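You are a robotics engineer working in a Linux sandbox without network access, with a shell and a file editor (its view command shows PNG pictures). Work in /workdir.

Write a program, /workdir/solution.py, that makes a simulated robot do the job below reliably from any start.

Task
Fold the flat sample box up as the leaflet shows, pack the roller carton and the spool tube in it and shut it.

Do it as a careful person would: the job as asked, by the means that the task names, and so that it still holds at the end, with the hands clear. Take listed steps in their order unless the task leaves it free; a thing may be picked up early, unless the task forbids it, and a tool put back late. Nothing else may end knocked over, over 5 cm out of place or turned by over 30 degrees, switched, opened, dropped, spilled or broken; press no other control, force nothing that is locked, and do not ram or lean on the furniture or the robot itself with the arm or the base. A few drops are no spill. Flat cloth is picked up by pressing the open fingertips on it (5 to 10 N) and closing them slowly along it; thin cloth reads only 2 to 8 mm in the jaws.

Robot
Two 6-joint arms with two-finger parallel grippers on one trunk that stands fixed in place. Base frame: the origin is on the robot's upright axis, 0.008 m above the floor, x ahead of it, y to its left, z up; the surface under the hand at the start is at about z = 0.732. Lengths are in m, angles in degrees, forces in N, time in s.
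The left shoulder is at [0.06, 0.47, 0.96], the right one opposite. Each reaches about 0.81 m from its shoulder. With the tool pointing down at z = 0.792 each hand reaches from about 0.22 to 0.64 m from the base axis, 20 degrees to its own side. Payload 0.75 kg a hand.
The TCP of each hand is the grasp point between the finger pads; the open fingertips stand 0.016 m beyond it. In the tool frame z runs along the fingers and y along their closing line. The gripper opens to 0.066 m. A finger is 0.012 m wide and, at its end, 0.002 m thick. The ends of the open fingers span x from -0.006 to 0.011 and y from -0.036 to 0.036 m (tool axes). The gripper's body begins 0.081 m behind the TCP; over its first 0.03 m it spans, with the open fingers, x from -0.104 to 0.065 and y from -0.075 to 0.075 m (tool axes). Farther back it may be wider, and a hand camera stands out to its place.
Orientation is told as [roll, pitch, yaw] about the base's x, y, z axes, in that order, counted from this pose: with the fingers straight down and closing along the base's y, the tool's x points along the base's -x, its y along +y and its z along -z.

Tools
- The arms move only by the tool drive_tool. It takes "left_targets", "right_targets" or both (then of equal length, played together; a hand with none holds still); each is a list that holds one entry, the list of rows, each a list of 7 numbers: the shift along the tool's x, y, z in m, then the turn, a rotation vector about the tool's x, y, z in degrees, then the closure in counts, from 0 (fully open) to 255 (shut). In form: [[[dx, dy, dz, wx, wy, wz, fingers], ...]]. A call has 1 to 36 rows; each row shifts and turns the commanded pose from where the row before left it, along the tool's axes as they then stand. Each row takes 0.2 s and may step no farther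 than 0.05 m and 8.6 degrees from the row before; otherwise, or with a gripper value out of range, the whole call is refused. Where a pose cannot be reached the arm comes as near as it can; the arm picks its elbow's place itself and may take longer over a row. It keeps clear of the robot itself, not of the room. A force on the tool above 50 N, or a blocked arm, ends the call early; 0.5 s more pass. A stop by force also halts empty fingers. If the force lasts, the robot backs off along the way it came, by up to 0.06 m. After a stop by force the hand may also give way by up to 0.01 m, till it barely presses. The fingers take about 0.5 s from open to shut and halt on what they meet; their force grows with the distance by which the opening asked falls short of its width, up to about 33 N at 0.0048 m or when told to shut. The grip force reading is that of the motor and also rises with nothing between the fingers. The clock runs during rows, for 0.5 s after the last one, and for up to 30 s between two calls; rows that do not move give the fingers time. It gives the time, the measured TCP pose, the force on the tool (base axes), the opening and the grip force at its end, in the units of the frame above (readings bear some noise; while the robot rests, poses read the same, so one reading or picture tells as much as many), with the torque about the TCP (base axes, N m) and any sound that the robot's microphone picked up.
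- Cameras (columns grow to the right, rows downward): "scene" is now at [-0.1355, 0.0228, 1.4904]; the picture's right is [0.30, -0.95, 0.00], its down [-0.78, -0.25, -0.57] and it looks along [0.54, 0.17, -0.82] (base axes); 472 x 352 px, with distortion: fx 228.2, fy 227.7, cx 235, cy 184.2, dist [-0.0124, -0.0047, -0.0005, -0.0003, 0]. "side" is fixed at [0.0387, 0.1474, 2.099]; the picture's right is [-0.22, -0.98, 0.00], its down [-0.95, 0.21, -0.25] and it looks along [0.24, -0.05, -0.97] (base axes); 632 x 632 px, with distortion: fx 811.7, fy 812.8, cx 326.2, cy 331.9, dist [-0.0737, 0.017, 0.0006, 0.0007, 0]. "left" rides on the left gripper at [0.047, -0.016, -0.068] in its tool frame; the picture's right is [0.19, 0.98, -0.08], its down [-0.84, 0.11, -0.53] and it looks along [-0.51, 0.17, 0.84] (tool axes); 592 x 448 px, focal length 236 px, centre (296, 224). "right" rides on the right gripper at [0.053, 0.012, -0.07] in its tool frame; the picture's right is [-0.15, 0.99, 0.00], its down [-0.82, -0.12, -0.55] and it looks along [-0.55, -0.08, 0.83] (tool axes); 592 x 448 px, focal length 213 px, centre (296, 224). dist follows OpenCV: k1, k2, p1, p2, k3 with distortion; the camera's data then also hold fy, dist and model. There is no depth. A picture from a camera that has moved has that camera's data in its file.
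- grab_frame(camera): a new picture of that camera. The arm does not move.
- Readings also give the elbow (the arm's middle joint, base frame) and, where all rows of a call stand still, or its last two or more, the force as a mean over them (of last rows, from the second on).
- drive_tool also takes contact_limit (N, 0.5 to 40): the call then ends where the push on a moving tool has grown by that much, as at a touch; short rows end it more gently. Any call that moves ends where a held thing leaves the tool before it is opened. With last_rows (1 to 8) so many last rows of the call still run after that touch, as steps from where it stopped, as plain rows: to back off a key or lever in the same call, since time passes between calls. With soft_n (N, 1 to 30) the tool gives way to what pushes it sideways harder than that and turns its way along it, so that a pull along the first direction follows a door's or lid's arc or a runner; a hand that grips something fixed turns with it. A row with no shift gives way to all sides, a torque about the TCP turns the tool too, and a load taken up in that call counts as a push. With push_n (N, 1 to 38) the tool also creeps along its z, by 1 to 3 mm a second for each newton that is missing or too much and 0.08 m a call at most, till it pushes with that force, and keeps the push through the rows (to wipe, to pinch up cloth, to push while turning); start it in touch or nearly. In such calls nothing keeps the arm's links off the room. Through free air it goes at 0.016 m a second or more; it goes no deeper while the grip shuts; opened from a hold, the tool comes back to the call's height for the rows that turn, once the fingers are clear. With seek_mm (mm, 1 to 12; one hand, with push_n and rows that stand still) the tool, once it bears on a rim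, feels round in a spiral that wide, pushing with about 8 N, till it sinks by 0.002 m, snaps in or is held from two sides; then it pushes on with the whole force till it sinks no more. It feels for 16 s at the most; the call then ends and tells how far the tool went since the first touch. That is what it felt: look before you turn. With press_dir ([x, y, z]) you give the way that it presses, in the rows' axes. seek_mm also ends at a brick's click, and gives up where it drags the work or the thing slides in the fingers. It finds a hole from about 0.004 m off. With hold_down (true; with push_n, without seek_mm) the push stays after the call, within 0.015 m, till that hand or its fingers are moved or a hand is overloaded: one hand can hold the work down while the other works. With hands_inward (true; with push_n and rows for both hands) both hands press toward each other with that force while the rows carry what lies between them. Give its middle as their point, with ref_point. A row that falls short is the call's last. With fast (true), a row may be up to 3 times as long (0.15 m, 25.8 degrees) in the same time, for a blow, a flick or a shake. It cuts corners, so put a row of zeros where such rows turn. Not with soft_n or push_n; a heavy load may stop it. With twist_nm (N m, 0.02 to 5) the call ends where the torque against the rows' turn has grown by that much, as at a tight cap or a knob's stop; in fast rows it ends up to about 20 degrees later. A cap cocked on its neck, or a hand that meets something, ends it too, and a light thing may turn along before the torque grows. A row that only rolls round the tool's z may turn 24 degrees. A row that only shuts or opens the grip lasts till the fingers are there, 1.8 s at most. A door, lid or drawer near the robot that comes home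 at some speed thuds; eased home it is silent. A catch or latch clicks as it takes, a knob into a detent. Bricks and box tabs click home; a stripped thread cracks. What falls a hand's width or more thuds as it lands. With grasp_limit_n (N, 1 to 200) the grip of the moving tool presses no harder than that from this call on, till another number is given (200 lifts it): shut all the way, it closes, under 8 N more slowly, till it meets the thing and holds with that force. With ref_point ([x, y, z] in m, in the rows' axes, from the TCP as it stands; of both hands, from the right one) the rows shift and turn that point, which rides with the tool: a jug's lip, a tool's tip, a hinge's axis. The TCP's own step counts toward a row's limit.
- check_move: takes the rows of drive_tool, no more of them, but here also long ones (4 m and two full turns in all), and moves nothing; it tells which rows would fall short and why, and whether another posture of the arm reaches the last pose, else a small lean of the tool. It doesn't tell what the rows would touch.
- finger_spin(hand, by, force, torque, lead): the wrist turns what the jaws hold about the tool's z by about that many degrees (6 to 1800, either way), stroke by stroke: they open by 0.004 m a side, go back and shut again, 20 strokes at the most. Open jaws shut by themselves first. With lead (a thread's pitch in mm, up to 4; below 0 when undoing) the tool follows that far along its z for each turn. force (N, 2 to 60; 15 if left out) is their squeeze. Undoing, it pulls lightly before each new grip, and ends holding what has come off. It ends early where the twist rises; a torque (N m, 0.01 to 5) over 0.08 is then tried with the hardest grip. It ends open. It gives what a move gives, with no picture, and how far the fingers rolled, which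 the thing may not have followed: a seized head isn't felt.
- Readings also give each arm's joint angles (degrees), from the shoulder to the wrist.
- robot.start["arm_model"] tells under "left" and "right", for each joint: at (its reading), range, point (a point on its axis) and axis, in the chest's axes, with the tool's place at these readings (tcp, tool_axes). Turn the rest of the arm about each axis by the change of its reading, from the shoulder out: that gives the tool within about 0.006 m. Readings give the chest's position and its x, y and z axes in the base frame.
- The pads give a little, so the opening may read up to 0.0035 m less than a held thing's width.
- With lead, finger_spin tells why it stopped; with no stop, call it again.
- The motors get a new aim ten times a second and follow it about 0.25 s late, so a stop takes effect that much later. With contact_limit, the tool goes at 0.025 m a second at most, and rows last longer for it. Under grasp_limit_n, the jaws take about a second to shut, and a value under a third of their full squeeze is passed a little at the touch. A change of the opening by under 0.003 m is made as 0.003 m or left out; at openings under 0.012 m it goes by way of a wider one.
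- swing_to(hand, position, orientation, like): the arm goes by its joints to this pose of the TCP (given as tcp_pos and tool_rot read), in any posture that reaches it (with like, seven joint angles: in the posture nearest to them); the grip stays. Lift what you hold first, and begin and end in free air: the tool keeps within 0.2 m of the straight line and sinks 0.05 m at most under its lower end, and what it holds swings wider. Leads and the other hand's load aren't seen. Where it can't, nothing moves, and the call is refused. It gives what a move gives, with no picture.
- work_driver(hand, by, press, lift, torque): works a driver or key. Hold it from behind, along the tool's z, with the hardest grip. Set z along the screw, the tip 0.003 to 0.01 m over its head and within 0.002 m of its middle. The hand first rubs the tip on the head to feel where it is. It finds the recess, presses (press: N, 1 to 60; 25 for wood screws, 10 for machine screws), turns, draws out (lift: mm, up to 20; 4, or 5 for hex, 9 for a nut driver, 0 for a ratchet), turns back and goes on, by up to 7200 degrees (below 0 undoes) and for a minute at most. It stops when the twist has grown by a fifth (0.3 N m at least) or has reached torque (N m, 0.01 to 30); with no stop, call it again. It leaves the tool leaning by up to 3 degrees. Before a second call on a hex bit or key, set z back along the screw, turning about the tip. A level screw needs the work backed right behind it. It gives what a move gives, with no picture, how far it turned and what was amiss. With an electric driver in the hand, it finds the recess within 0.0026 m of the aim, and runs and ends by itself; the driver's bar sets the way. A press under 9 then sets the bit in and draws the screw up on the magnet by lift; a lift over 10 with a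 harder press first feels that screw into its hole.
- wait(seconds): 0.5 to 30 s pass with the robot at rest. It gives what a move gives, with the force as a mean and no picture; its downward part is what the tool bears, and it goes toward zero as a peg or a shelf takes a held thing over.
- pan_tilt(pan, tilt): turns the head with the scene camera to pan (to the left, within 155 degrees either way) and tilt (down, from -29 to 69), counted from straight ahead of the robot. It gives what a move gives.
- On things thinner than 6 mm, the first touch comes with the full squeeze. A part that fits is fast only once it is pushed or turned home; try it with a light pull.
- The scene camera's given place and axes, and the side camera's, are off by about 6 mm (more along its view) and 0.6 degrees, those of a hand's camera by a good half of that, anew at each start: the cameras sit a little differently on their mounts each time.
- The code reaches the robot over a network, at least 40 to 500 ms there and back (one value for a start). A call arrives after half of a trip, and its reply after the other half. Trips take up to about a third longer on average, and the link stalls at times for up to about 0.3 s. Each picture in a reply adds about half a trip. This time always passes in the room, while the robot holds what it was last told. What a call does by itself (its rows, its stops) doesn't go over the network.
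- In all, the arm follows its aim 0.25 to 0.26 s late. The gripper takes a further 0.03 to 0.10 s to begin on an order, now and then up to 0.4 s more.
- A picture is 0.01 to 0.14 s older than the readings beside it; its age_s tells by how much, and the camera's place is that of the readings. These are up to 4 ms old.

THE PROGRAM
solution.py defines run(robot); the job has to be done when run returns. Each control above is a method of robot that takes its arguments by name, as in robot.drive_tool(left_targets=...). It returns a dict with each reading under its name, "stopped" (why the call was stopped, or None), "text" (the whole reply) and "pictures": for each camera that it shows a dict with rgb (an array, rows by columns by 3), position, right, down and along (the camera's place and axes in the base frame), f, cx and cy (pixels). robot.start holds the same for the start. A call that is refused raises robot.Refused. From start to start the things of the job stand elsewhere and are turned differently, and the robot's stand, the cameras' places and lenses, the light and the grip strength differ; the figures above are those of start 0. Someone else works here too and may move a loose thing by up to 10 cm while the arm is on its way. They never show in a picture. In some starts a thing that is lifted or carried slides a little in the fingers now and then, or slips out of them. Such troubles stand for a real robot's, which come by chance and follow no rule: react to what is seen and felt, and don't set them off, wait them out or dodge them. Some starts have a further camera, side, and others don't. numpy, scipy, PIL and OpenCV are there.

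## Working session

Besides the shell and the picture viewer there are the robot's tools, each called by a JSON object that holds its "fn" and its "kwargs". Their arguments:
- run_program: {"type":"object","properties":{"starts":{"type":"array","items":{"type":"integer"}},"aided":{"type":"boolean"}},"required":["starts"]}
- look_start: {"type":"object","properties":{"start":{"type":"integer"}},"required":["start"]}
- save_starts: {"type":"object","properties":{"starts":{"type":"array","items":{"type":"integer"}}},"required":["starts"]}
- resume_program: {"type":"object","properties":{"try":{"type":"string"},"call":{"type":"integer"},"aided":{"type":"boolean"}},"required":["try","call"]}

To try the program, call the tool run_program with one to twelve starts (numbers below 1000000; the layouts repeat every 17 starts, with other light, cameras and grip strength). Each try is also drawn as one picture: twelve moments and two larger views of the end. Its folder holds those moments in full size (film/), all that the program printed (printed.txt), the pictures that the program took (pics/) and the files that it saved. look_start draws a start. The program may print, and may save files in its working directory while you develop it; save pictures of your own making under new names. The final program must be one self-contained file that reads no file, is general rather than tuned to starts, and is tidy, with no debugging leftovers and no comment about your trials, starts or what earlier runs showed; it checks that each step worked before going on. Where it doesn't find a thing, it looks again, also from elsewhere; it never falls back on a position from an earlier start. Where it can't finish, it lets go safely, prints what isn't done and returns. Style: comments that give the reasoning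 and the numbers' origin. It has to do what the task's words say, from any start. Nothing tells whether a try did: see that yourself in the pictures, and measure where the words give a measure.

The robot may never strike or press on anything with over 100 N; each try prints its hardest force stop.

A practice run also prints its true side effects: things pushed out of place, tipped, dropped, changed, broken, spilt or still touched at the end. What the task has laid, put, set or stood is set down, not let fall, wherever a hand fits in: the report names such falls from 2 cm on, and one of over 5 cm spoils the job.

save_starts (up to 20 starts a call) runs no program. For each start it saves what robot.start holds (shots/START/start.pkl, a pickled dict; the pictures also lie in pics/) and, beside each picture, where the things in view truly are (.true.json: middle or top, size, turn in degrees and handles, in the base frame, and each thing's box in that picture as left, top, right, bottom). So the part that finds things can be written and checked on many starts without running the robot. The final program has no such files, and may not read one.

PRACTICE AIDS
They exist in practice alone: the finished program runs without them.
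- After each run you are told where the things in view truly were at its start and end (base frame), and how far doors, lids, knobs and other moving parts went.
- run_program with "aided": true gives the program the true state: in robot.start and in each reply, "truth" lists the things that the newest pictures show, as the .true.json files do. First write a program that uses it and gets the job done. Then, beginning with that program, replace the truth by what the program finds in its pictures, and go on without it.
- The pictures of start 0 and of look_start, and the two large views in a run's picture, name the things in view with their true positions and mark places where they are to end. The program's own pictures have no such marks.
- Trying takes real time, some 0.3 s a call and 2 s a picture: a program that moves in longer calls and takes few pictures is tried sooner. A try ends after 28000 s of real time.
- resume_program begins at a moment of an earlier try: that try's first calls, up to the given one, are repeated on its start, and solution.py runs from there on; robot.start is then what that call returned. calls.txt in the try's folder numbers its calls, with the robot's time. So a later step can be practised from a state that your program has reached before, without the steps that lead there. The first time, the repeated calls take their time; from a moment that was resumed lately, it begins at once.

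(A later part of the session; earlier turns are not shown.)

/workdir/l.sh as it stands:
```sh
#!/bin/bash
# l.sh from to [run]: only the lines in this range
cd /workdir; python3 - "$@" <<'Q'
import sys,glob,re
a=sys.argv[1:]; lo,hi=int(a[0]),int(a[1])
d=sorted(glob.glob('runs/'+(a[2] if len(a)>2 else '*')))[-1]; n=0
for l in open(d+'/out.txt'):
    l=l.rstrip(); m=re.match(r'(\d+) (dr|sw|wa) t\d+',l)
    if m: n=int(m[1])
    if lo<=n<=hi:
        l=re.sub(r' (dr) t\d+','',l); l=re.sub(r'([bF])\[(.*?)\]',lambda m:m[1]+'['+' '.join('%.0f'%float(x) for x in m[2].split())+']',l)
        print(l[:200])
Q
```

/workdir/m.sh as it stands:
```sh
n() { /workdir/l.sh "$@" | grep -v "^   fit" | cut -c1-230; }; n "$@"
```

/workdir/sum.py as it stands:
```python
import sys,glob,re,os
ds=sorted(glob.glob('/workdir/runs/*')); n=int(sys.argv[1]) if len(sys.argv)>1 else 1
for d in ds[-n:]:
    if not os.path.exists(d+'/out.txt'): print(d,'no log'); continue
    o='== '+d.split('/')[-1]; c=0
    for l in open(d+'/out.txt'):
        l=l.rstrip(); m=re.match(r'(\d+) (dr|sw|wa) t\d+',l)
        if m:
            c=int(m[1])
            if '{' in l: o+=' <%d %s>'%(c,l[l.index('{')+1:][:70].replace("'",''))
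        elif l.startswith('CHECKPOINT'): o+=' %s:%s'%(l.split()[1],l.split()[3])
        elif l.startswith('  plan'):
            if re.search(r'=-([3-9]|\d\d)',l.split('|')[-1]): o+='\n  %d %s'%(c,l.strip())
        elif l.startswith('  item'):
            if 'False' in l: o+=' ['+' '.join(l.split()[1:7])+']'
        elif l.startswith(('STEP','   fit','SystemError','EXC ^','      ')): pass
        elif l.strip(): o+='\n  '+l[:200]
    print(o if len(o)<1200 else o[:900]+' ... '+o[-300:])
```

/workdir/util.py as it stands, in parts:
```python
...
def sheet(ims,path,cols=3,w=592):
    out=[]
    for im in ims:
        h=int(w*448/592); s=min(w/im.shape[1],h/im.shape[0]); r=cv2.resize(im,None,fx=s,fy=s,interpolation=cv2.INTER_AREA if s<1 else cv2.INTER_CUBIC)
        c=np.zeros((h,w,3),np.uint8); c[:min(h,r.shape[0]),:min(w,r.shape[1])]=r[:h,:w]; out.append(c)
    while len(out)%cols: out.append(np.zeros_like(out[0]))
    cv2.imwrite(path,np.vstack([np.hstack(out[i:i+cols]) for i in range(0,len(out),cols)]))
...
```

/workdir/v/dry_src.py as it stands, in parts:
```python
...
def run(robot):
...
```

{"fn": "run_program", "kwargs": {"starts": [0,1,2,3,4,5], "aided": true}}

```text
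start 0: the program ran to its end; ended at 1132 s after 444 calls; force stops 0; side effects: none; picture: runs/045_start0/film.png
truly, at the start (base frame, m): flat sample box middle [0.333, 0.059, 0.734], turned 159.0 degrees; roller carton middle [0.438, 0.299, 0.742], turned -99.0 degrees; flat sample box inside top [0.332, 0.057, 0.735], turned 159.0 degrees; spool tube middle [0.359, 0.321, 0.743], turned -82.0 degrees; flat sample box back wall middle [0.298, -0.033, 0.734], turned to -0.0 degrees (shut 90.0, open 0.0); flat sample box right back ear middle [0.195, 0.006, 0.734], turned to 0.0 degrees (shut 90.0, open 0.0); flat sample box right side middle [0.229, 0.098, 0.734], turned to 0.0 degrees (shut 90.0, open 0.0); flat sample box lid middle [0.265, -0.12, 0.734], turned to 0.0 degrees (shut 90.0, open 0.0); flat sample box left back ear middle [0.402, -0.072, 0.734], turned to 0.0 degrees (shut 90.0, open 0.0); flat sample box left side middle [0.436, 0.02, 0.734], turned to 0.0 degrees (shut 90.0, open 0.0); flat sample box front wall middle [0.367, 0.151, 0.734], turned to -0.0 degrees (shut 90.0, open 0.0); flat sample box right lid wing middle [0.17, -0.088, 0.734], turned to 0.0 degrees (shut 90.0, open 0.0); flat sample box right front ear middle [0.265, 0.191, 0.734], turned to -0.0 degrees (shut 90.0, open 0.0); flat sample box wall top middle [0.377, 0.176, 0.734], turned to -0.0 degrees (shut 90.0, open 0.0); flat sample box left lid wing middle [0.358, -0.159, 0.734], turned to 0.0 degrees (shut 90.0, open 0.0); flat sample box left front ear middle [0.471, 0.113, 0.734], turned to -0.0 degrees (shut 90.0, open 0.0)
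truly, at the end (base frame, m): flat sample box middle [0.364, 0.008, 0.734], turned 165.0 degrees; roller carton middle [0.367, 0.026, 0.745], turned 164.0 degrees; spool tube middle [0.354, -0.025, 0.746], turned 165.0 degrees; flat sample box right back ear middle [0.288, -0.045, 0.758], turned to 89.9 degrees (shut 90.0, open 0.0); flat sample box back wall middle [0.345, -0.064, 0.758], turned to 90.4 degrees (shut 90.0, open 0.0); flat sample box left back ear middle [0.404, -0.076, 0.758], turned to 89.9 degrees (shut 90.0, open 0.0); flat sample box lid middle [0.363, 0.003, 0.781], turned to 90.0 degrees (shut 90.0, open 0.0); flat sample box right lid wing middle [0.284, 0.028, 0.763], turned to 87.7 degrees (shut 90.0, open 0.0); flat sample box right side middle [0.281, 0.03, 0.758], turned to 89.2 degrees (shut 90.0, open 0.0); flat sample box left lid wing middle [0.444, -0.016, 0.763], turned to 87.7 degrees (shut 90.0, open 0.0); flat sample box right front ear middle [0.327, 0.091, 0.758], turned to 89.6 degrees (shut 90.0, open 0.0); flat sample box left side middle [0.448, -0.015, 0.758], turned to 89.2 degrees (shut 90.0, open 0.0)
truly, parts that move: flat sample box back wall turns from 90 (shut) to 0 (open) degrees: -0 at the start, -1.2 to 90.5 on the way, 90.4 at the end; flat sample box right back ear turns from 90 (shut) to 0 (open) degrees: 0 at the start, -0.2 to 129.7 on the way, 89.9 at the end; flat sample box right side turns from 90 (shut) to 0 (open) degrees: 0 at the start, 0 to 122.8 on the way, 89.2 at the end; flat sample box lid turns from 90 (shut) to 0 (open) degrees: 0 at the start, -0.3 to 90 on the way, 90 at the end; flat sample box left back ear turns from 90 (shut) to 0 (open) degrees: 0 at the start, -0.6 to 129.7 on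 the way, 89.9 at the end; flat sample box left side turns from 90 (shut) to 0 (open) degrees: 0 at the start, 0 to 129.1 on the way, 89.2 at the end; flat sample box front wall turns from 90 (shut) to 0 (open) degrees: -0 at the start, -1.1 to 90.7 on the way, 89.4 at the end; flat sample box right lid wing turns from 90 (shut) to 0 (open) degrees: 0 at the start, 0 to 108.5 on the way, 87.7 at the end
DONE

start 1: the program ran to its end; ended at 1131 s after 440 calls; force stops 0; side effects: none; picture: runs/045_start1/film.png
truly, at the start (base frame, m): flat sample box middle [0.312, -0.116, 0.746], turned 158.0 degrees; roller carton middle [0.377, 0.145, 0.754], turned 40.0 degrees; flat sample box inside top [0.311, -0.117, 0.747], turned 158.0 degrees; spool tube middle [0.547, 0.207, 0.755], turned 34.0 degrees; flat sample box inner wall middle [0.368, 0.026, 0.746], turned to 0.0 degrees (shut 90.0, open 0.0); flat sample box wall top middle [0.358, 0.001, 0.746], turned to -0.0 degrees (shut 90.0, open 0.0); flat sample box right front ear middle [0.246, 0.018, 0.746], turned to -0.0 degrees (shut 90.0, open 0.0); flat sample box back wall middle [0.276, -0.207, 0.746], turned to -0.0 degrees (shut 90.0, open 0.0); flat sample box left side middle [0.415, -0.156, 0.746], turned to 0.0 degrees (shut 90.0, open 0.0); flat sample box front wall middle [0.348, -0.024, 0.746], turned to -0.0 degrees (shut 90.0, open 0.0); flat sample box left back ear middle [0.379, -0.247, 0.746], turned to 0.0 degrees (shut 90.0, open 0.0); flat sample box right side middle [0.209, -0.075, 0.746], turned to 0.0 degrees (shut 90.0, open 0.0); flat sample box left front ear middle [0.452, -0.063, 0.746], turned to -0.0 degrees (shut 90.0, open 0.0); flat sample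 box right back ear middle [0.173, -0.166, 0.746], turned to 0.0 degrees (shut 90.0, open 0.0); flat sample box lid middle [0.242, -0.293, 0.746], turned to 0.0 degrees (shut 90.0, open 0.0); flat sample box left lid wing middle [0.334, -0.333, 0.746], turned to 0.0 degrees (shut 90.0, open 0.0)
truly, at the end (base frame, m): flat sample box middle [0.374, -0.002, 0.746], turned 176.0 degrees; roller carton middle [0.376, 0.013, 0.757], turned -4.0 degrees; flat sample box inside top [0.374, -0.004, 0.747], turned 176.0 degrees; spool tube middle [0.555, 0.215, 0.755], turned -61.0 degrees; flat sample box right side middle [0.287, 0.004, 0.77], turned to 89.2 degrees (shut 90.0, open 0.0); flat sample box wall top middle [0.379, 0.068, 0.794], turned to 90.0 degrees (shut 90.0, open 0.0); flat sample box right back ear middle [0.309, -0.071, 0.77], turned to 85.5 degrees (shut 90.0, open 0.0); flat sample box right front ear middle [0.322, 0.072, 0.77], turned to 89.6 degrees (shut 90.0, open 0.0); flat sample box inner wall middle [0.379, 0.065, 0.77], turned to 89.1 degrees (shut 90.0, open 0.0); flat sample box front wall middle [0.379, 0.072, 0.77], turned to 89.4 degrees (shut 90.0, open 0.0); flat sample box back wall middle [0.368, -0.094, 0.763], turned to 43.2 degrees (shut 90.0, open 0.0); flat sample box right lid wing middle [0.273, -0.132, 0.847], turned to 58.2 degrees (shut 90.0, open 0.0); flat sample box lid middle [0.364, -0.15, 0.836], turned to 12.8 degrees (shut 90.0, open 0.0); flat sample box left back ear middle [0.429, -0.079, 0.77], turned to 85.5 degrees (shut 90.0, open 0.0); flat sample box left front ear middle [0.436, 0.064, 0.77], turned to 89.6 degrees (shut 90.0, open 0.0); flat sample box left side middle [0.461, -0.008, 0.77], turned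 to 89.2 degrees (shut 90.0, open 0.0)
truly, parts that move: flat sample box inner wall turns from 90 (shut) to 0 (open) degrees: 0 at the start, 0 to 116.5 on the way, 89.1 at the end; flat sample box wall top turns from 90 (shut) to 0 (open) degrees: -0 at the start, -0.1 to 97.7 on the way, 90 at the end; flat sample box right front ear turns from 90 (shut) to 0 (open) degrees: -0 at the start, -0 to 129.5 on the way, 89.6 at the end; flat sample box back wall turns from 90 (shut) to 0 (open) degrees: -0 at the start, -1.2 to 89.9 on the way, 43.2 at the end; flat sample box left side turns from 90 (shut) to 0 (open) degrees: 0 at the start, 0 to 129.4 on the way, 89.2 at the end; flat sample box front wall turns from 90 (shut) to 0 (open) degrees: -0 at the start, -1.5 to 90.6 on the way, 89.4 at the end; flat sample box left back ear turns from 90 (shut) to 0 (open) degrees: 0 at the start, 0 to 129.5 on the way, 85.5 at the end; flat sample box right side turns from 90 (shut) to 0 (open) degrees: 0 at the start, 0 to 125.4 on the way, 89.2 at the end
EXC

start 2: the program ran to its end; ended at 1276 s after 522 calls; force stops 0; side effects: none; picture: runs/045_start2/film.png
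truly, at the start (base frame, m): flat sample box middle [0.258, -0.182, 0.736], turned 142.0 degrees; roller carton middle [0.405, 0.094, 0.744], turned -62.0 degrees; flat sample box inside top [0.257, -0.184, 0.737], turned 142.0 degrees; spool tube middle [0.468, -0.046, 0.745], turned -165.0 degrees; flat sample box inner wall middle [0.352, -0.062, 0.736], turned to 0.0 degrees (shut 90.0, open 0.0); leaflet middle [0.506, -0.478, 0.867], turned -134.0 degrees; flat sample box wall top middle [0.336, -0.084, 0.736], turned to -0.0 degrees (shut 90.0, open 0.0); flat sample box right front ear middle [0.233, -0.035, 0.736], turned to -0.0 degrees (shut 90.0, open 0.0); flat sample box front wall middle [0.319, -0.105, 0.736], turned to -0.0 degrees (shut 90.0, open 0.0); flat sample box left front ear middle [0.407, -0.172, 0.736], turned to -0.0 degrees (shut 90.0, open 0.0); flat sample box left side middle [0.345, -0.251, 0.736], turned to 0.0 degrees (shut 90.0, open 0.0); flat sample box right side middle [0.171, -0.114, 0.736], turned to 0.0 degrees (shut 90.0, open 0.0); flat sample box left back ear middle [0.284, -0.327, 0.736], turned to 0.0 degrees (shut 90.0, open 0.0); flat sample box left lid wing middle [0.217, -0.397, 0.736], turned to 0.0 degrees (shut 90.0, open 0.0); flat sample box back wall middle [0.197, -0.26, 0.736], turned to -0.0 degrees (shut 90.0, open 0.0); flat sample box lid middle [0.14, -0.333, 0.736], turned to 0.0 degrees (shut 90.0, open 0.0)
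truly, at the end (base frame, m): flat sample box middle [0.359, 0.014, 0.736], turned 163.0 degrees; roller carton middle [0.364, 0.027, 0.747], turned 163.0 degrees; flat sample box inside top [0.358, 0.012, 0.737], turned 163.0 degrees; spool tube middle [0.347, -0.024, 0.748], turned 163.0 degrees; flat sample box back wall middle [0.337, -0.057, 0.76], turned to 90.3 degrees (shut 90.0, open 0.0); flat sample box left back ear middle [0.395, -0.071, 0.76], turned to 89.8 degrees (shut 90.0, open 0.0); leaflet middle [0.506, -0.478, 0.867], turned -134.0 degrees; flat sample box lid middle [0.357, 0.009, 0.781], turned to 92.0 degrees (shut 90.0, open 0.0); flat sample box right lid wing middle [0.279, 0.036, 0.763], turned to 87.7 degrees (shut 90.0, open 0.0); flat sample box right side middle [0.276, 0.039, 0.76], turned to 89.4 degrees (shut 90.0, open 0.0); flat sample box left lid wing middle [0.437, -0.013, 0.763], turned to 87.7 degrees (shut 90.0, open 0.0); flat sample box right front ear middle [0.325, 0.099, 0.76], turned to 89.6 degrees (shut 90.0, open 0.0); flat sample box left side middle [0.442, -0.011, 0.76], turned to 89.4 degrees (shut 90.0, open 0.0); flat sample box wall top middle [0.38, 0.082, 0.784], turned to 89.5 degrees (shut 90.0, open 0.0)
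truly, parts that move: flat sample box inner wall turns from 90 (shut) to 0 (open) degrees: 0 at the start, 0 to 111.1 on the way, 89.6 at the end; flat sample box wall top turns from 90 (shut) to 0 (open) degrees: -0 at the start, -0.2 to 97.2 on the way, 89.5 at the end; flat sample box right front ear turns from 90 (shut) to 0 (open) degrees: -0 at the start, -0 to 129.4 on the way, 89.6 at the end; flat sample box front wall turns from 90 (shut) to 0 (open) degrees: -0 at the start, -1 to 90.6 on the way, 89.4 at the end; flat sample box left front ear turns from 90 (shut) to 0 (open) degrees: -0 at the start, -0.3 to 130 on the way, 89.6 at the end; flat sample box left side turns from 90 (shut) to 0 (open) degrees: 0 at the start, 0 to 118.2 on the way, 89.4 at the end; flat sample box right side turns from 90 (shut) to 0 (open) degrees: 0 at the start, 0 to 121.7 on the way, 89.4 at the end; flat sample box left back ear turns from 90 (shut) to 0 (open) degrees: 0 at the start, -0.3 to 129.8 on the way, 89.8 at the end
DONE

start 3: the program ran to its end; ended at 1147 s after 460 calls; force stops 0; side effects: none; picture: runs/045_start3/film.png
truly, at the start (base frame, m): flat sample box middle [0.3, -0.12, 0.751], turned -163.0 degrees; roller carton middle [0.47, 0.259, 0.76], turned -135.0 degrees; flat sample box inside top [0.301, -0.121, 0.753], turned -163.0 degrees; spool tube middle [0.257, 0.238, 0.761], turned 149.0 degrees; flat sample box left side middle [0.406, -0.088, 0.751], turned to 0.0 degrees (shut 90.0, open 0.0); flat sample box front wall middle [0.272, -0.025, 0.751], turned to -0.0 degrees (shut 90.0, open 0.0); flat sample box left front ear middle [0.378, 0.008, 0.751], turned to -0.0 degrees (shut 90.0, open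 0.0); flat sample box wall top middle [0.264, 0.001, 0.751], turned to -0.0 degrees (shut 90.0, open 0.0); flat sample box back wall middle [0.328, -0.214, 0.751], turned to -0.0 degrees (shut 90.0, open 0.0); flat sample box left back ear middle [0.434, -0.182, 0.751], turned to 0.0 degrees (shut 90.0, open 0.0); flat sample box inner wall middle [0.257, 0.027, 0.751], turned to 0.0 degrees (shut 90.0, open 0.0); flat sample box right side middle [0.194, -0.151, 0.751], turned to 0.0 degrees (shut 90.0, open 0.0); flat sample box right front ear middle [0.166, -0.055, 0.751], turned to -0.0 degrees (shut 90.0, open 0.0); flat sample box right back ear middle [0.222, -0.245, 0.751], turned to 0.0 degrees (shut 90.0, open 0.0); flat sample box lid middle [0.354, -0.303, 0.751], turned to 0.0 degrees (shut 90.0, open 0.0); flat sample box left lid wing middle [0.451, -0.277, 0.751], turned to 0.0 degrees (shut 90.0, open 0.0)
truly, at the end (base frame, m): flat sample box middle [0.362, 0.005, 0.751], turned 163.0 degrees; roller carton middle [0.363, 0.017, 0.763], turned -17.0 degrees; spool tube middle [0.352, -0.034, 0.764], turned 163.0 degrees; flat sample box right back ear middle [0.284, -0.046, 0.775], turned to 89.6 degrees (shut 90.0, open 0.0); flat sample box back wall middle [0.341, -0.066, 0.775], turned to 89.9 degrees (shut 90.0, open 0.0); flat sample box left back ear middle [0.399, -0.081, 0.775], turned to 89.6 degrees (shut 90.0, open 0.0); flat sample box lid middle [0.361, 0.0, 0.798], turned to 90.9 degrees (shut 90.0, open 0.0); flat sample box right lid wing middle [0.282, 0.027, 0.78], turned to 87.7 degrees (shut 90.0, open 0.0); flat sample box right side middle [0.279, 0.03, 0.775], turned to 89.2 degrees (shut 90.0, open 0.0); flat sample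 box left lid wing middle [0.441, -0.022, 0.78], turned to 87.7 degrees (shut 90.0, open 0.0); flat sample box right front ear middle [0.328, 0.089, 0.776], turned to 89.6 degrees (shut 90.0, open 0.0); flat sample box left side middle [0.445, -0.021, 0.775], turned to 89.2 degrees (shut 90.0, open 0.0); flat sample box wall top middle [0.383, 0.073, 0.799], turned to 89.1 degrees (shut 90.0, open 0.0)
truly, parts that move: flat sample box left side turns from 90 (shut) to 0 (open) degrees: 0 at the start, 0 to 122.3 on the way, 89.2 at the end; flat sample box front wall turns from 90 (shut) to 0 (open) degrees: -0 at the start, -1.1 to 90.7 on the way, 89.4 at the end; flat sample box left front ear turns from 90 (shut) to 0 (open) degrees: -0 at the start, -0.2 to 129.5 on the way, 89.6 at the end; flat sample box wall top turns from 90 (shut) to 0 (open) degrees: -0 at the start, -0.1 to 97.7 on the way, 89.1 at the end; flat sample box back wall turns from 90 (shut) to 0 (open) degrees: -0 at the start, -1.4 to 90.5 on the way, 89.9 at the end; flat sample box left back ear turns from 90 (shut) to 0 (open) degrees: 0 at the start, -1.2 to 129.8 on the way, 89.6 at the end; flat sample box inner wall turns from 90 (shut) to 0 (open) degrees: 0 at the start, 0 to 115 on the way, 90.1 at the end; flat sample box right side turns from 90 (shut) to 0 (open) degrees: 0 at the start, 0 to 121.9 on the way, 89.2 at the end
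DONE

start 4: the program ran to its end; ended at 1261 s after 496 calls; force stops 1, the hardest at 51 N; side effects: none; picture: runs/045_start4/film.png
truly, at the start (base frame, m): flat sample box middle [0.46, -0.128, 0.734], turned 157.0 degrees; roller carton middle [0.532, 0.201, 0.743], turned -63.0 degrees; flat sample box inside top [0.459, -0.129, 0.736], turned 157.0 degrees; spool tube middle [0.36, 0.198, 0.744], turned -43.0 degrees; flat sample box right back ear middle [0.32, -0.174, 0.734], turned to 0.0 degrees (shut 90.0, open 0.0); flat sample box back wall middle [0.421, -0.218, 0.734], turned to -0.0 degrees (shut 90.0, open 0.0); flat sample box right side middle [0.359, -0.084, 0.734], turned to 0.0 degrees (shut 90.0, open 0.0); flat sample box right lid wing middle [0.291, -0.266, 0.734], turned to 0.0 degrees (shut 90.0, open 0.0); flat sample box lid middle [0.384, -0.303, 0.734], turned to 0.0 degrees (shut 90.0, open 0.0); flat sample box left back ear middle [0.523, -0.262, 0.734], turned to 0.0 degrees (shut 90.0, open 0.0); flat sample box right front ear middle [0.399, 0.008, 0.734], turned to -0.0 degrees (shut 90.0, open 0.0); flat sample box front wall middle [0.499, -0.038, 0.734], turned to -0.0 degrees (shut 90.0, open 0.0); flat sample box left side middle [0.562, -0.172, 0.734], turned to 0.0 degrees (shut 90.0, open 0.0); flat sample box left lid wing middle [0.475, -0.346, 0.734], turned to 0.0 degrees (shut 90.0, open 0.0); flat sample box wall top middle [0.51, -0.013, 0.734], turned to -0.0 degrees (shut 90.0, open 0.0); flat sample box lid flap middle [0.349, -0.384, 0.734], turned to 0.0 degrees (shut 90.0, open 0.0)
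truly, at the end (base frame, m): flat sample box middle [0.357, 0.01, 0.734], turned 161.0 degrees; roller carton middle [0.363, 0.021, 0.746], turned 160.0 degrees; spool tube middle [0.344, -0.025, 0.747], turned 161.0 degrees; flat sample box right back ear middle [0.278, -0.039, 0.759], turned to 89.9 degrees (shut 90.0, open 0.0); flat sample box back wall middle [0.334, -0.061, 0.759], turned to 90.5 degrees (shut 90.0, open 0.0); flat sample box left back ear middle [0.391, -0.077, 0.759], turned to 89.9 degrees (shut 90.0, open 0.0); flat sample box lid middle [0.356, 0.005, 0.781], turned to 90.9 degrees (shut 90.0, open 0.0); flat sample box right lid wing middle [0.278, 0.034, 0.762], turned to 87.7 degrees (shut 90.0, open 0.0); flat sample box right side middle [0.275, 0.037, 0.759], turned to 89.3 degrees (shut 90.0, open 0.0); flat sample box left lid wing middle [0.435, -0.019, 0.762], turned to 87.7 degrees (shut 90.0, open 0.0); flat sample box left side middle [0.439, -0.018, 0.759], turned to 89.3 degrees (shut 90.0, open 0.0); flat sample box wall top middle [0.38, 0.077, 0.782], turned to 90.1 degrees (shut 90.0, open 0.0)
truly, parts that move: flat sample box right back ear turns from 90 (shut) to 0 (open) degrees: 0 at the start, 0 to 129.6 on the way, 89.9 at the end; flat sample box back wall turns from 90 (shut) to 0 (open) degrees: -0 at the start, -1.2 to 90.5 on the way, 90.5 at the end; flat sample box right side turns from 90 (shut) to 0 (open) degrees: 0 at the start, 0 to 129.2 on the way, 89.3 at the end; flat sample box right lid wing turns from 90 (shut) to 0 (open) degrees: 0 at the start, 0 to 105.4 on the way, 87.7 at the end; flat sample box lid turns from 90 (shut) to 0 (open) degrees: 0 at the start, -0.3 to 90.9 on the way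, 90.9 at the end; flat sample box left back ear turns from 90 (shut) to 0 (open) degrees: 0 at the start, 0 to 130.3 on the way, 89.9 at the end; flat sample box right front ear turns from 90 (shut) to 0 (open) degrees: -0 at the start, -0 to 130 on the way, 89.6 at the end; flat sample box front wall turns from 90 (shut) to 0 (open) degrees: -0 at the start, -1.8 to 90.7 on the way, 89.4 at the end
DONE

start 5: the program ran to its end; ended at 673 s after 306 calls; force stops 0; side effects: sample box right side is still touched; picture: runs/045_start5/film.png
truly, at the start (base frame, m): flat sample box middle [0.332, -0.153, 0.734], turned 119.0 degrees; roller carton middle [0.582, 0.022, 0.743], turned 58.0 degrees; flat sample box inside top [0.331, -0.154, 0.736], turned 119.0 degrees; spool tube middle [0.365, 0.123, 0.744], turned -128.0 degrees; leaflet middle [0.507, -0.358, 0.866], turned -133.0 degrees; flat sample box left side middle [0.385, -0.25, 0.734], turned to 0.0 degrees (shut 90.0, open 0.0); flat sample box left back ear middle [0.3, -0.297, 0.734], turned to 0.0 degrees (shut 90.0, open 0.0); flat sample box left front ear middle [0.473, -0.202, 0.734], turned to -0.0 degrees (shut 90.0, open 0.0); flat sample box back wall middle [0.246, -0.2, 0.734], turned to -0.0 degrees (shut 90.0, open 0.0); flat sample box left lid wing middle [0.21, -0.334, 0.734], turned to 0.0 degrees (shut 90.0, open 0.0); flat sample box front wall middle [0.418, -0.105, 0.734], turned to -0.0 degrees (shut 90.0, open 0.0); flat sample box wall top middle [0.442, -0.092, 0.734], turned to -0.0 degrees (shut 90.0, open 0.0); flat sample box right front ear middle [0.366, -0.008, 0.734], turned to -0.0 degrees (shut 90.0, open 0.0); flat sample box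 right side middle [0.279, -0.056, 0.734], turned to 0.0 degrees (shut 90.0, open 0.0); flat sample box inner wall middle [0.466, -0.079, 0.734], turned to 0.0 degrees (shut 90.0, open 0.0); flat sample box lid middle [0.164, -0.245, 0.734], turned to 0.0 degrees (shut 90.0, open 0.0)
truly, at the end (base frame, m): flat sample box middle [0.361, 0.013, 0.735], turned -180.0 degrees; roller carton middle [0.582, 0.022, 0.743], turned 58.0 degrees; flat sample box inside top [0.361, 0.011, 0.736], turned -180.0 degrees; spool tube middle [0.545, 0.259, 0.744], turned -60.0 degrees; flat sample box right side middle [0.275, 0.012, 0.759], turned to 89.9 degrees (shut 90.0, open 0.0); flat sample box right front ear middle [0.304, 0.083, 0.758], turned to 89.6 degrees (shut 90.0, open 0.0); flat sample box right back ear middle [0.301, -0.065, 0.759], turned to 75.6 degrees (shut 90.0, open 0.0); flat sample box inner wall middle [0.361, 0.08, 0.759], turned to 89.0 degrees (shut 90.0, open 0.0); flat sample box wall top middle [0.361, 0.084, 0.782], turned to 90.1 degrees (shut 90.0, open 0.0); flat sample box front wall middle [0.361, 0.087, 0.759], turned to 89.4 degrees (shut 90.0, open 0.0); flat sample box back wall middle [0.361, -0.086, 0.735], turned to -0.2 degrees (shut 90.0, open 0.0); flat sample box left front ear middle [0.418, 0.084, 0.758], turned to 89.6 degrees (shut 90.0, open 0.0); flat sample box left back ear middle [0.422, -0.065, 0.759], turned to 75.7 degrees (shut 90.0, open 0.0); flat sample box left side middle [0.448, 0.013, 0.759], turned to 90.2 degrees (shut 90.0, open 0.0); flat sample box right lid wing middle [0.261, -0.182, 0.735], turned to 0.2 degrees (shut 90.0, open 0.0); flat sample box lid middle [0.362, -0.179, 0.734], turned to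 0.0 degrees (shut 90.0, open 0.0)
truly, parts that move: flat sample box left side turns from 90 (shut) to 0 (open) degrees: 0 at the start, 0 to 131.2 on the way, 90.2 at the end; flat sample box left back ear turns from 90 (shut) to 0 (open) degrees: 0 at the start, -1.4 to 130 on the way, 75.7 at the end; flat sample box left front ear turns from 90 (shut) to 0 (open) degrees: -0 at the start, -1.1 to 129.5 on the way, 89.6 at the end; flat sample box back wall turns from 90 (shut) to 0 (open) degrees: -0 at the start, -0.4 to 2.5 on the way, -0.2 at the end; flat sample box left lid wing turns from 90 (shut) to 0 (open) degrees: 0 at the start, 0 to 0.1 on the way, 0.1 at the end; flat sample box front wall turns from 90 (shut) to 0 (open) degrees: -0 at the start, -0.1 to 90.7 on the way, 89.4 at the end; flat sample box wall top turns from 90 (shut) to 0 (open) degrees: -0 at the start, -0.1 to 97.8 on the way, 90.1 at the end; flat sample box right front ear turns from 90 (shut) to 0 (open) degrees: -0 at the start, -0 to 129.8 on the way, 89.6 at the end
EXC
```

```bash
cd /workdir && python3 sum.py 6
```

```text
== 045_start0 1:18 2:43 3:124 4:188 5:216 6:244 7:264 <282 heard: click, click}> 8:293 9:319 10:372 11:388 12:403 13:441
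  DONE 0
== 045_start1 [17 rolle scene False 0.00 0.00] 1:20 2:45 3:114 4:185 5:213 6:241 7:261 <279 heard: click, click}> 8:290 9:316 10:369 [392 rolle right False 0.33 0.94] [398 rolle left False 0.44 0.11]
  MISHAP 400 the roller carton is not where it was @ pack>carry
  408 plan carry the roller carton right (1, -15, -12, 0) 0 3.142 | card=-3 0s [412 rolle right False 0.44 0.01]
  MISHAP 421 the roller carton is not where it was @ pack>carry
  MISHAP 440 the roller carton is not where it was @ pack>carry
== 045_start2 1:18 [20 spool right False 0.57 0.44] 2:48 3:131 4:208 5:236 6:264 7:284 <302 heard: click, click}> 8:313 9:339 10:394 11:409
  423 plan carry the spool tube right (1, -37, -12, -22) 0 0 | reach=8 roller carton=3 card=-5 0s
  MISHAP 443 there is no room to carry the spool tube @ pack>set_aside>carry>choose 12:482 13:519
  DONE 1
== 045_start3 1:18 2:49 3:119 4:171 5:199 6:227 7:247 <265 heard: click, click}> 8:276 9:302 10:357 [361 rolle left False 0.72 0.40] 11:378 12:409 13:457
  DONE 0
== 045_start4 1:18
  MISHAP 25 stopped in row 5 (left hand): the held thing left the tool; the commanded pose is now the measured one @ make_room>set_aside>carry>move>drive 2:58 3:126 4:193 5:221 6:249 7:269 <287 heard: click, click}> 8:298 <315 stopped: stopped in row 24 (left hand): the force on the tool passe>
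  MISHAP 315 stopped in row 24 (left hand): the force on the tool passed its limit at 51 N (the readings are from after the stop); the commanded pose is now the me @ raise_back>move>drive 9:350 10:395 11:439 12:456 13:493
  DONE 2
== 045_start5 1:18 2:31 3:114 4:170 5:199 6:228 7:249 <268 heard: click, click}> 8:279
  284 plan raise the back right 1 -20 | wrist=8 leaflet=-9 0s
  MISHAP 284 there is no room to raise the back @ raise_back>choose
  295 plan raise the back right 1 -20 | wrist=8 leaflet=-7 0s
  MISHAP 295 there is no room to raise the back @ raise_back>choose
  306 plan raise the back right 1 -20 | wrist=8 leaflet=-6 0s
  MISHAP 306 there is no room to raise the back @ raise_back>choose
```

```bash
cd /workdir && cp -r src src_045; ./m.sh 370 400 045_start1 | grep "item\|plan\|^3[78][0-9] L" | cut -c1-110; echo; ./m.sh 410 443 045_start2 | grep "item\|plan\|^41[5-9] " | cut -c1-110; echo;  ./m.sh 396 439 045_start4 | grep "item\|plan" | cut -c1-110; echo; ./m.sh 379 409 045_start3 | grep "item\|plan" | cut -c1-110; echo; ./m.sh 18 25 045_start4;  ./m.sh 312 315 045_start4
```

```text
370 L b[-14 323 96] e[1.1 0.4 -0.1] F[3 -1 -1] w65.9
  item 371 rolle left True 0.72 1.00 [-2.5 1.3] 1
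372 L b[-17 321 36] e[1.3 0.4 3.0] F[1 -0 1] w65.9
  item 373 rolle left True 0.71 1.00 [-2.1 1.1] 0
374 L b[-16 320 8] e[2.4 -0.2 3.0] F[0 -1 2] w65.9
375 L b[-17 320 6] e[1.4 0.2 1.4] F[0 -0 3] w45.8
376 L b[-20 323 68] e[-1.9 2.8 -1.0] F[-0 -1 -5] w45.8
377 L b[4 19 67] e[0.7 4.7 -1.2] F[-4 5 -2] w45.8
378 L b[5 16 9] e[1.3 2.5 1.7] F[-1 1 5] w45.8
379 L b[4 15 80] e[1.1 0.7 -2.0] F[1 -1 -2] w55.7
380 L b[0 52 248] e[1.5 -0.8 -2.2] F[4 -4 0] w65.7
  item 383 rolle left True 0.45 1.00 [-64.6 -4.5] 71
  plan carry the roller carton left (1, 0, 0, -22) 0 0 | card=11 0s
384 L b[-69 -13 98] e[2.0 1.4 0.5] F[1 -1 1] w65.7
  item 385 rolle left True 0.59 0.88 [-37.5 6.2] 3
  plan carry the roller carton right (-1, 0, 12, 0) 0 0 |  0s
386 L b[-125 449 235] e[-0.4 -3.0 1.6] F[2 -0 1] w65.7
  item 388 rolle right True 0.57 0.93 [-0.1 3.7] 0
  plan carry the roller carton right (-1, 0, 12, 0) 0 0 |  0s
  item 390 rolle right True 0.57 0.99 [3.4 2.6] 3
  item 392 rolle right False 0.33 0.94 [3.4 2.6] 3
  item 394 rolle scene True 0.52 0.96 [-2.5 10.6] 11
  plan carry the roller carton left (-1, 30, -12, 0) 0 3.142 | card=14 0s
  item 396 rolle left True 0.48 1.00 [-19.4 4.2] 1
  item 398 rolle left False 0.44 0.11 [-19.4 4.2] 1
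  item 400 rolle scene True 0.56 0.96 [0.4 11.0] 4

  item 412 spool right True 0.90 0.89 [-1.8 -9.3] 0
  item 414 spool right True 0.77 0.86 [2.4 11.3] 6
415 R b[214 -89 13] e[-0.5 0.8 0.1] F[-6 -3 1] w48.0
416 R b[217 -88 14] e[2.7 1.5 0.7] F[-2 -1 1] w25.6
417 R b[212 -91 39] e[-1.9 -1.0 -5.5] F[6 4 -3] w25.1
418 R b[237 -37 45] e[0.5 -0.3 -0.2] F[-6 -4 1] w25.1
419 R b[238 -37 14] e[1.8 0.4 2.6] F[-4 -2 4] w24.8
  item 422 spool scene True 0.88 1.06 [-1.7 -3.8] 0
  item 426 spool left True 0.83 0.96 [-1.9 -5.1] 0
  plan carry the spool tube right (1, -37, -12, -22) 0 0 | reach=8 roller carton=3 card=-5 0s
  plan carry the spool tube right (1, -37, 0, -22) 35 0 | reach=14 1s
  item 429 spool right True 0.88 1.01 [-1.8 -5.9] 0
  item 431 spool right True 0.85 0.63 [-11.0 -11.8] -2
  item 439 spool scene True 0.87 1.17 [-5.1 -2.1] 3
  item 443 spool left True 0.88 0.99 [-0.7 -5.4] 0
  plan carry the spool tube right (1, -30, -12, -22) 0 0 | reach=3 roller carton=1 card=11 0s
  plan carry the spool tube right (1, -37, 0, -22) 43 0 | reach=0 wrist=15 3s

  item 397 rolle left True 0.74 1.00 [-1.1 3.0] -1
  item 399 rolle left True 0.71 1.00 [-1.3 2.9] 0
  item 409 rolle left True 0.76 1.01 [-33.4 -0.3] -3
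  plan carry the roller carton right (1, 0, 12, 0) 0 0 |  0s
  item 412 rolle right True 0.82 1.00 [-36.4 0.5] -1
  item 414 rolle right True 0.80 1.00 [-36.7 0.2] -0
  item 424 rolle right True 0.66 1.01 [-0.3 3.8] 1
  plan carry the roller carton right (-1, 0, 12, 0) 0 0 |  0s
  item 426 rolle right True 0.72 1.00 [-0.6 1.8] 0
  item 428 rolle right True 0.71 1.00 [-0.1 1.2] 1
  item 438 rolle right True 0.67 1.00 [0.8 4.1] 0
  plan carry the spool tube left (1, 15, 0, 0) 0 3.142 | roller carton=8 card=15 0s

  item 380 spool left True 0.75 0.58 [17.5 13.4] 0
  item 382 spool left True 0.74 1.00 [-3.2 2.3] 0
  item 392 spool left True 0.53 0.99 [-0.2 2.5] 0
  plan carry the spool tube right (1, 0, 0, -22) 0 3.142 | roller carton=1 card=12 0s
  item 395 spool right True 0.72 0.99 [-0.4 2.5] -0
  item 397 spool right True 0.71 1.00 [-0.5 2.7] 0
  item 408 spool right True 0.56 0.96 [-1.8 4.7] 0
  plan take a side left 1 side- -1 20 -45 | card=4 0s

18 wa t33
CHECKPOINT 1 045_start4 18 t33
STEP 1 clear the room that the blank needs
  plan carry the spool tube left (-1, 0, 0, 0) 0 3.142 |  0s
19 L b[-216 253 94] e[-1.1 1.5 -1.0] F[-3 1 1] w47.9
  item 20 spool left True 0.75 1.00 [-1.9 0.1] -0
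21 L b[-220 256 34] e[0.1 -1.1 1.5] F[1 -0 1] w47.9
  item 22 spool left True 0.69 1.00 [-1.8 0.2] -1
23 L b[-220 256 5] e[0.0 -0.9 0.9] F[-0 -0 2] w47.9
24 L b[-221 257 4] e[-0.8 -0.5 -0.5] F[0 -0 1] w23.8
25 L b[-222 256 37] e[-1.5 -0.6 0.2] F[-0 -0 -3] w13.8 LEFT 5
MISHAP 25 stopped in row 5 (left hand): the held thing left the tool; the commanded pose is now the measured one @ make_room>set_aside>carry>move>drive
312 L b[1 14 30] e[0.7 0.7 -1.0] F[-2 3 2] w38.9
313 L b[5 -3 10] e[5.4 4.1 2.4] F[-4 4 4] w38.9 R b[-6 -262 89] e[2.4 -3.4 -1.9] F[2 -1 -0] w1.9 box [424 0 741] -2 t5 back=10 flap=-4 lid=9
314 L b[4 -6 2] e[4.0 1.4 0.1] F[1 -4 23] w38.9 box [422 -2 734] -2 t0 back=14 flap=-9 lid=16
315 L b[3 -5 3] e[3.4 2.0 0.4] F[0 -0 3] w38.8 R b[-5 -116 192] e[3.3 -87.7 -7.9] F[2 0 3] w2.0  back=42 be+=84 be-=84 flap=-16 inner=103 lid=47 top=76 {'stopped': 'stopped in row 24 (left hand): the 
MISHAP 315 stopped in row 24 (left hand): the force on the tool passed its limit at 51 N (the readings are from after the stop); the commanded pose is now the me @ raise_back>move>drive
```

```bash
cd /workdir && cat > show2.py <<'E'
"""show2.py run.start:call ... : overlays from several runs"""
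import sys,glob,cv2
from util import sheet
fs=[]
for a in sys.argv[1:]:
    r,c=a.split(':'); r,s=r.split('.')
    for k in c.split(','): fs+=glob.glob('/workdir/runs/%s_start%s/o%03d_*.jpg'%(r,s,int(k)))
n=len(fs); print(n); sheet([cv2.imread(f) for f in fs],'/workdir/v/a.png',*((n,592) if n<3 else (2,592) if n==4 else (3,480) if n<=9 else (4,400)))
E
python3 show2.py 045.1:383,388,392,398 045.4:409 045.2:414; ./m.sh 400 406 045_start4; ./m.sh 383 389 045_start3; grep "plan carry" runs/045_start2/out.txt | head -7
```

```text
6
400 L b[187 234 8] e[-1.3 -0.0 3.0] F[-2 -0 2] w66.0
401 L b[185 235 4] e[-3.3 0.9 -0.3] F[-1 0 1] w45.6
402 L b[186 235 66] e[-2.6 0.7 -2.4] F[1 -1 -5] w45.6
403 L b[-4 15 69] e[-1.0 1.4 0.4] F[-4 5 -2] w45.6
404 L b[-5 16 7] e[-1.3 2.2 -0.5] F[0 -1 -1] w45.6
405 L b[-4 16 82] e[-1.0 2.4 -0.0] F[1 -0 -3] w55.6
406 L b[-57 29 250] e[0.4 1.4 0.4] F[2 -4 0] w65.6
  item 409 rolle left True 0.76 1.01 [-33.4 -0.3] -3
  plan carry the roller carton right (1, 0, 12, 0) 0 0 |  0s
383 L b[-82 297 9] e[-1.5 -3.1 2.3] F[1 0 2] w47.9
384 L b[-82 298 7] e[-1.6 -2.1 0.7] F[1 -0 4] w23.9
385 L b[-83 300 70] e[-2.9 -0.9 -1.1] F[0 0 -5] w23.9
386 L b[3 -41 70] e[-0.6 -2.2 -0.1] F[-3 6 -1] w23.9
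387 L b[2 -42 10] e[-1.5 -2.5 0.4] F[-0 -2 9] w23.9
388 L b[-17 -39 79] e[-0.7 -0.0 -1.8] F[3 -5 -1] w33.8
389 L b[1 47 255] e[1.1 -1.1 2.2] F[2 -2 -1] w65.5
  item 392 spool left True 0.53 0.99 [-0.2 2.5] 0
  plan carry the spool tube right (1, 0, 0, -22) 0 3.142 | roller carton=1 card=12 0s
  plan carry the spool tube right (1, -30, 0, 0) 32 0 | reach=14 2s
  plan carry the spool tube right (1, -30, 0, 0) 32 0 | reach=14 2s
  plan carry the roller carton left (-1, -15, 0, 0) 5 3.142 |  0s
  plan carry the roller carton left (-1, 15, 0, 0) 0 3.142 | card=8 0s
  plan carry the spool tube right (1, -30, 0, 22) 0 3.142 | reach=-2 roller carton=4 0s
  plan carry the spool tube right (1, -37, 12, 0) 39 0 | reach=8 2s
  plan carry the spool tube right (1, -37, -12, -22) 0 0 | reach=8 roller carton=3 card=-5 0s
```

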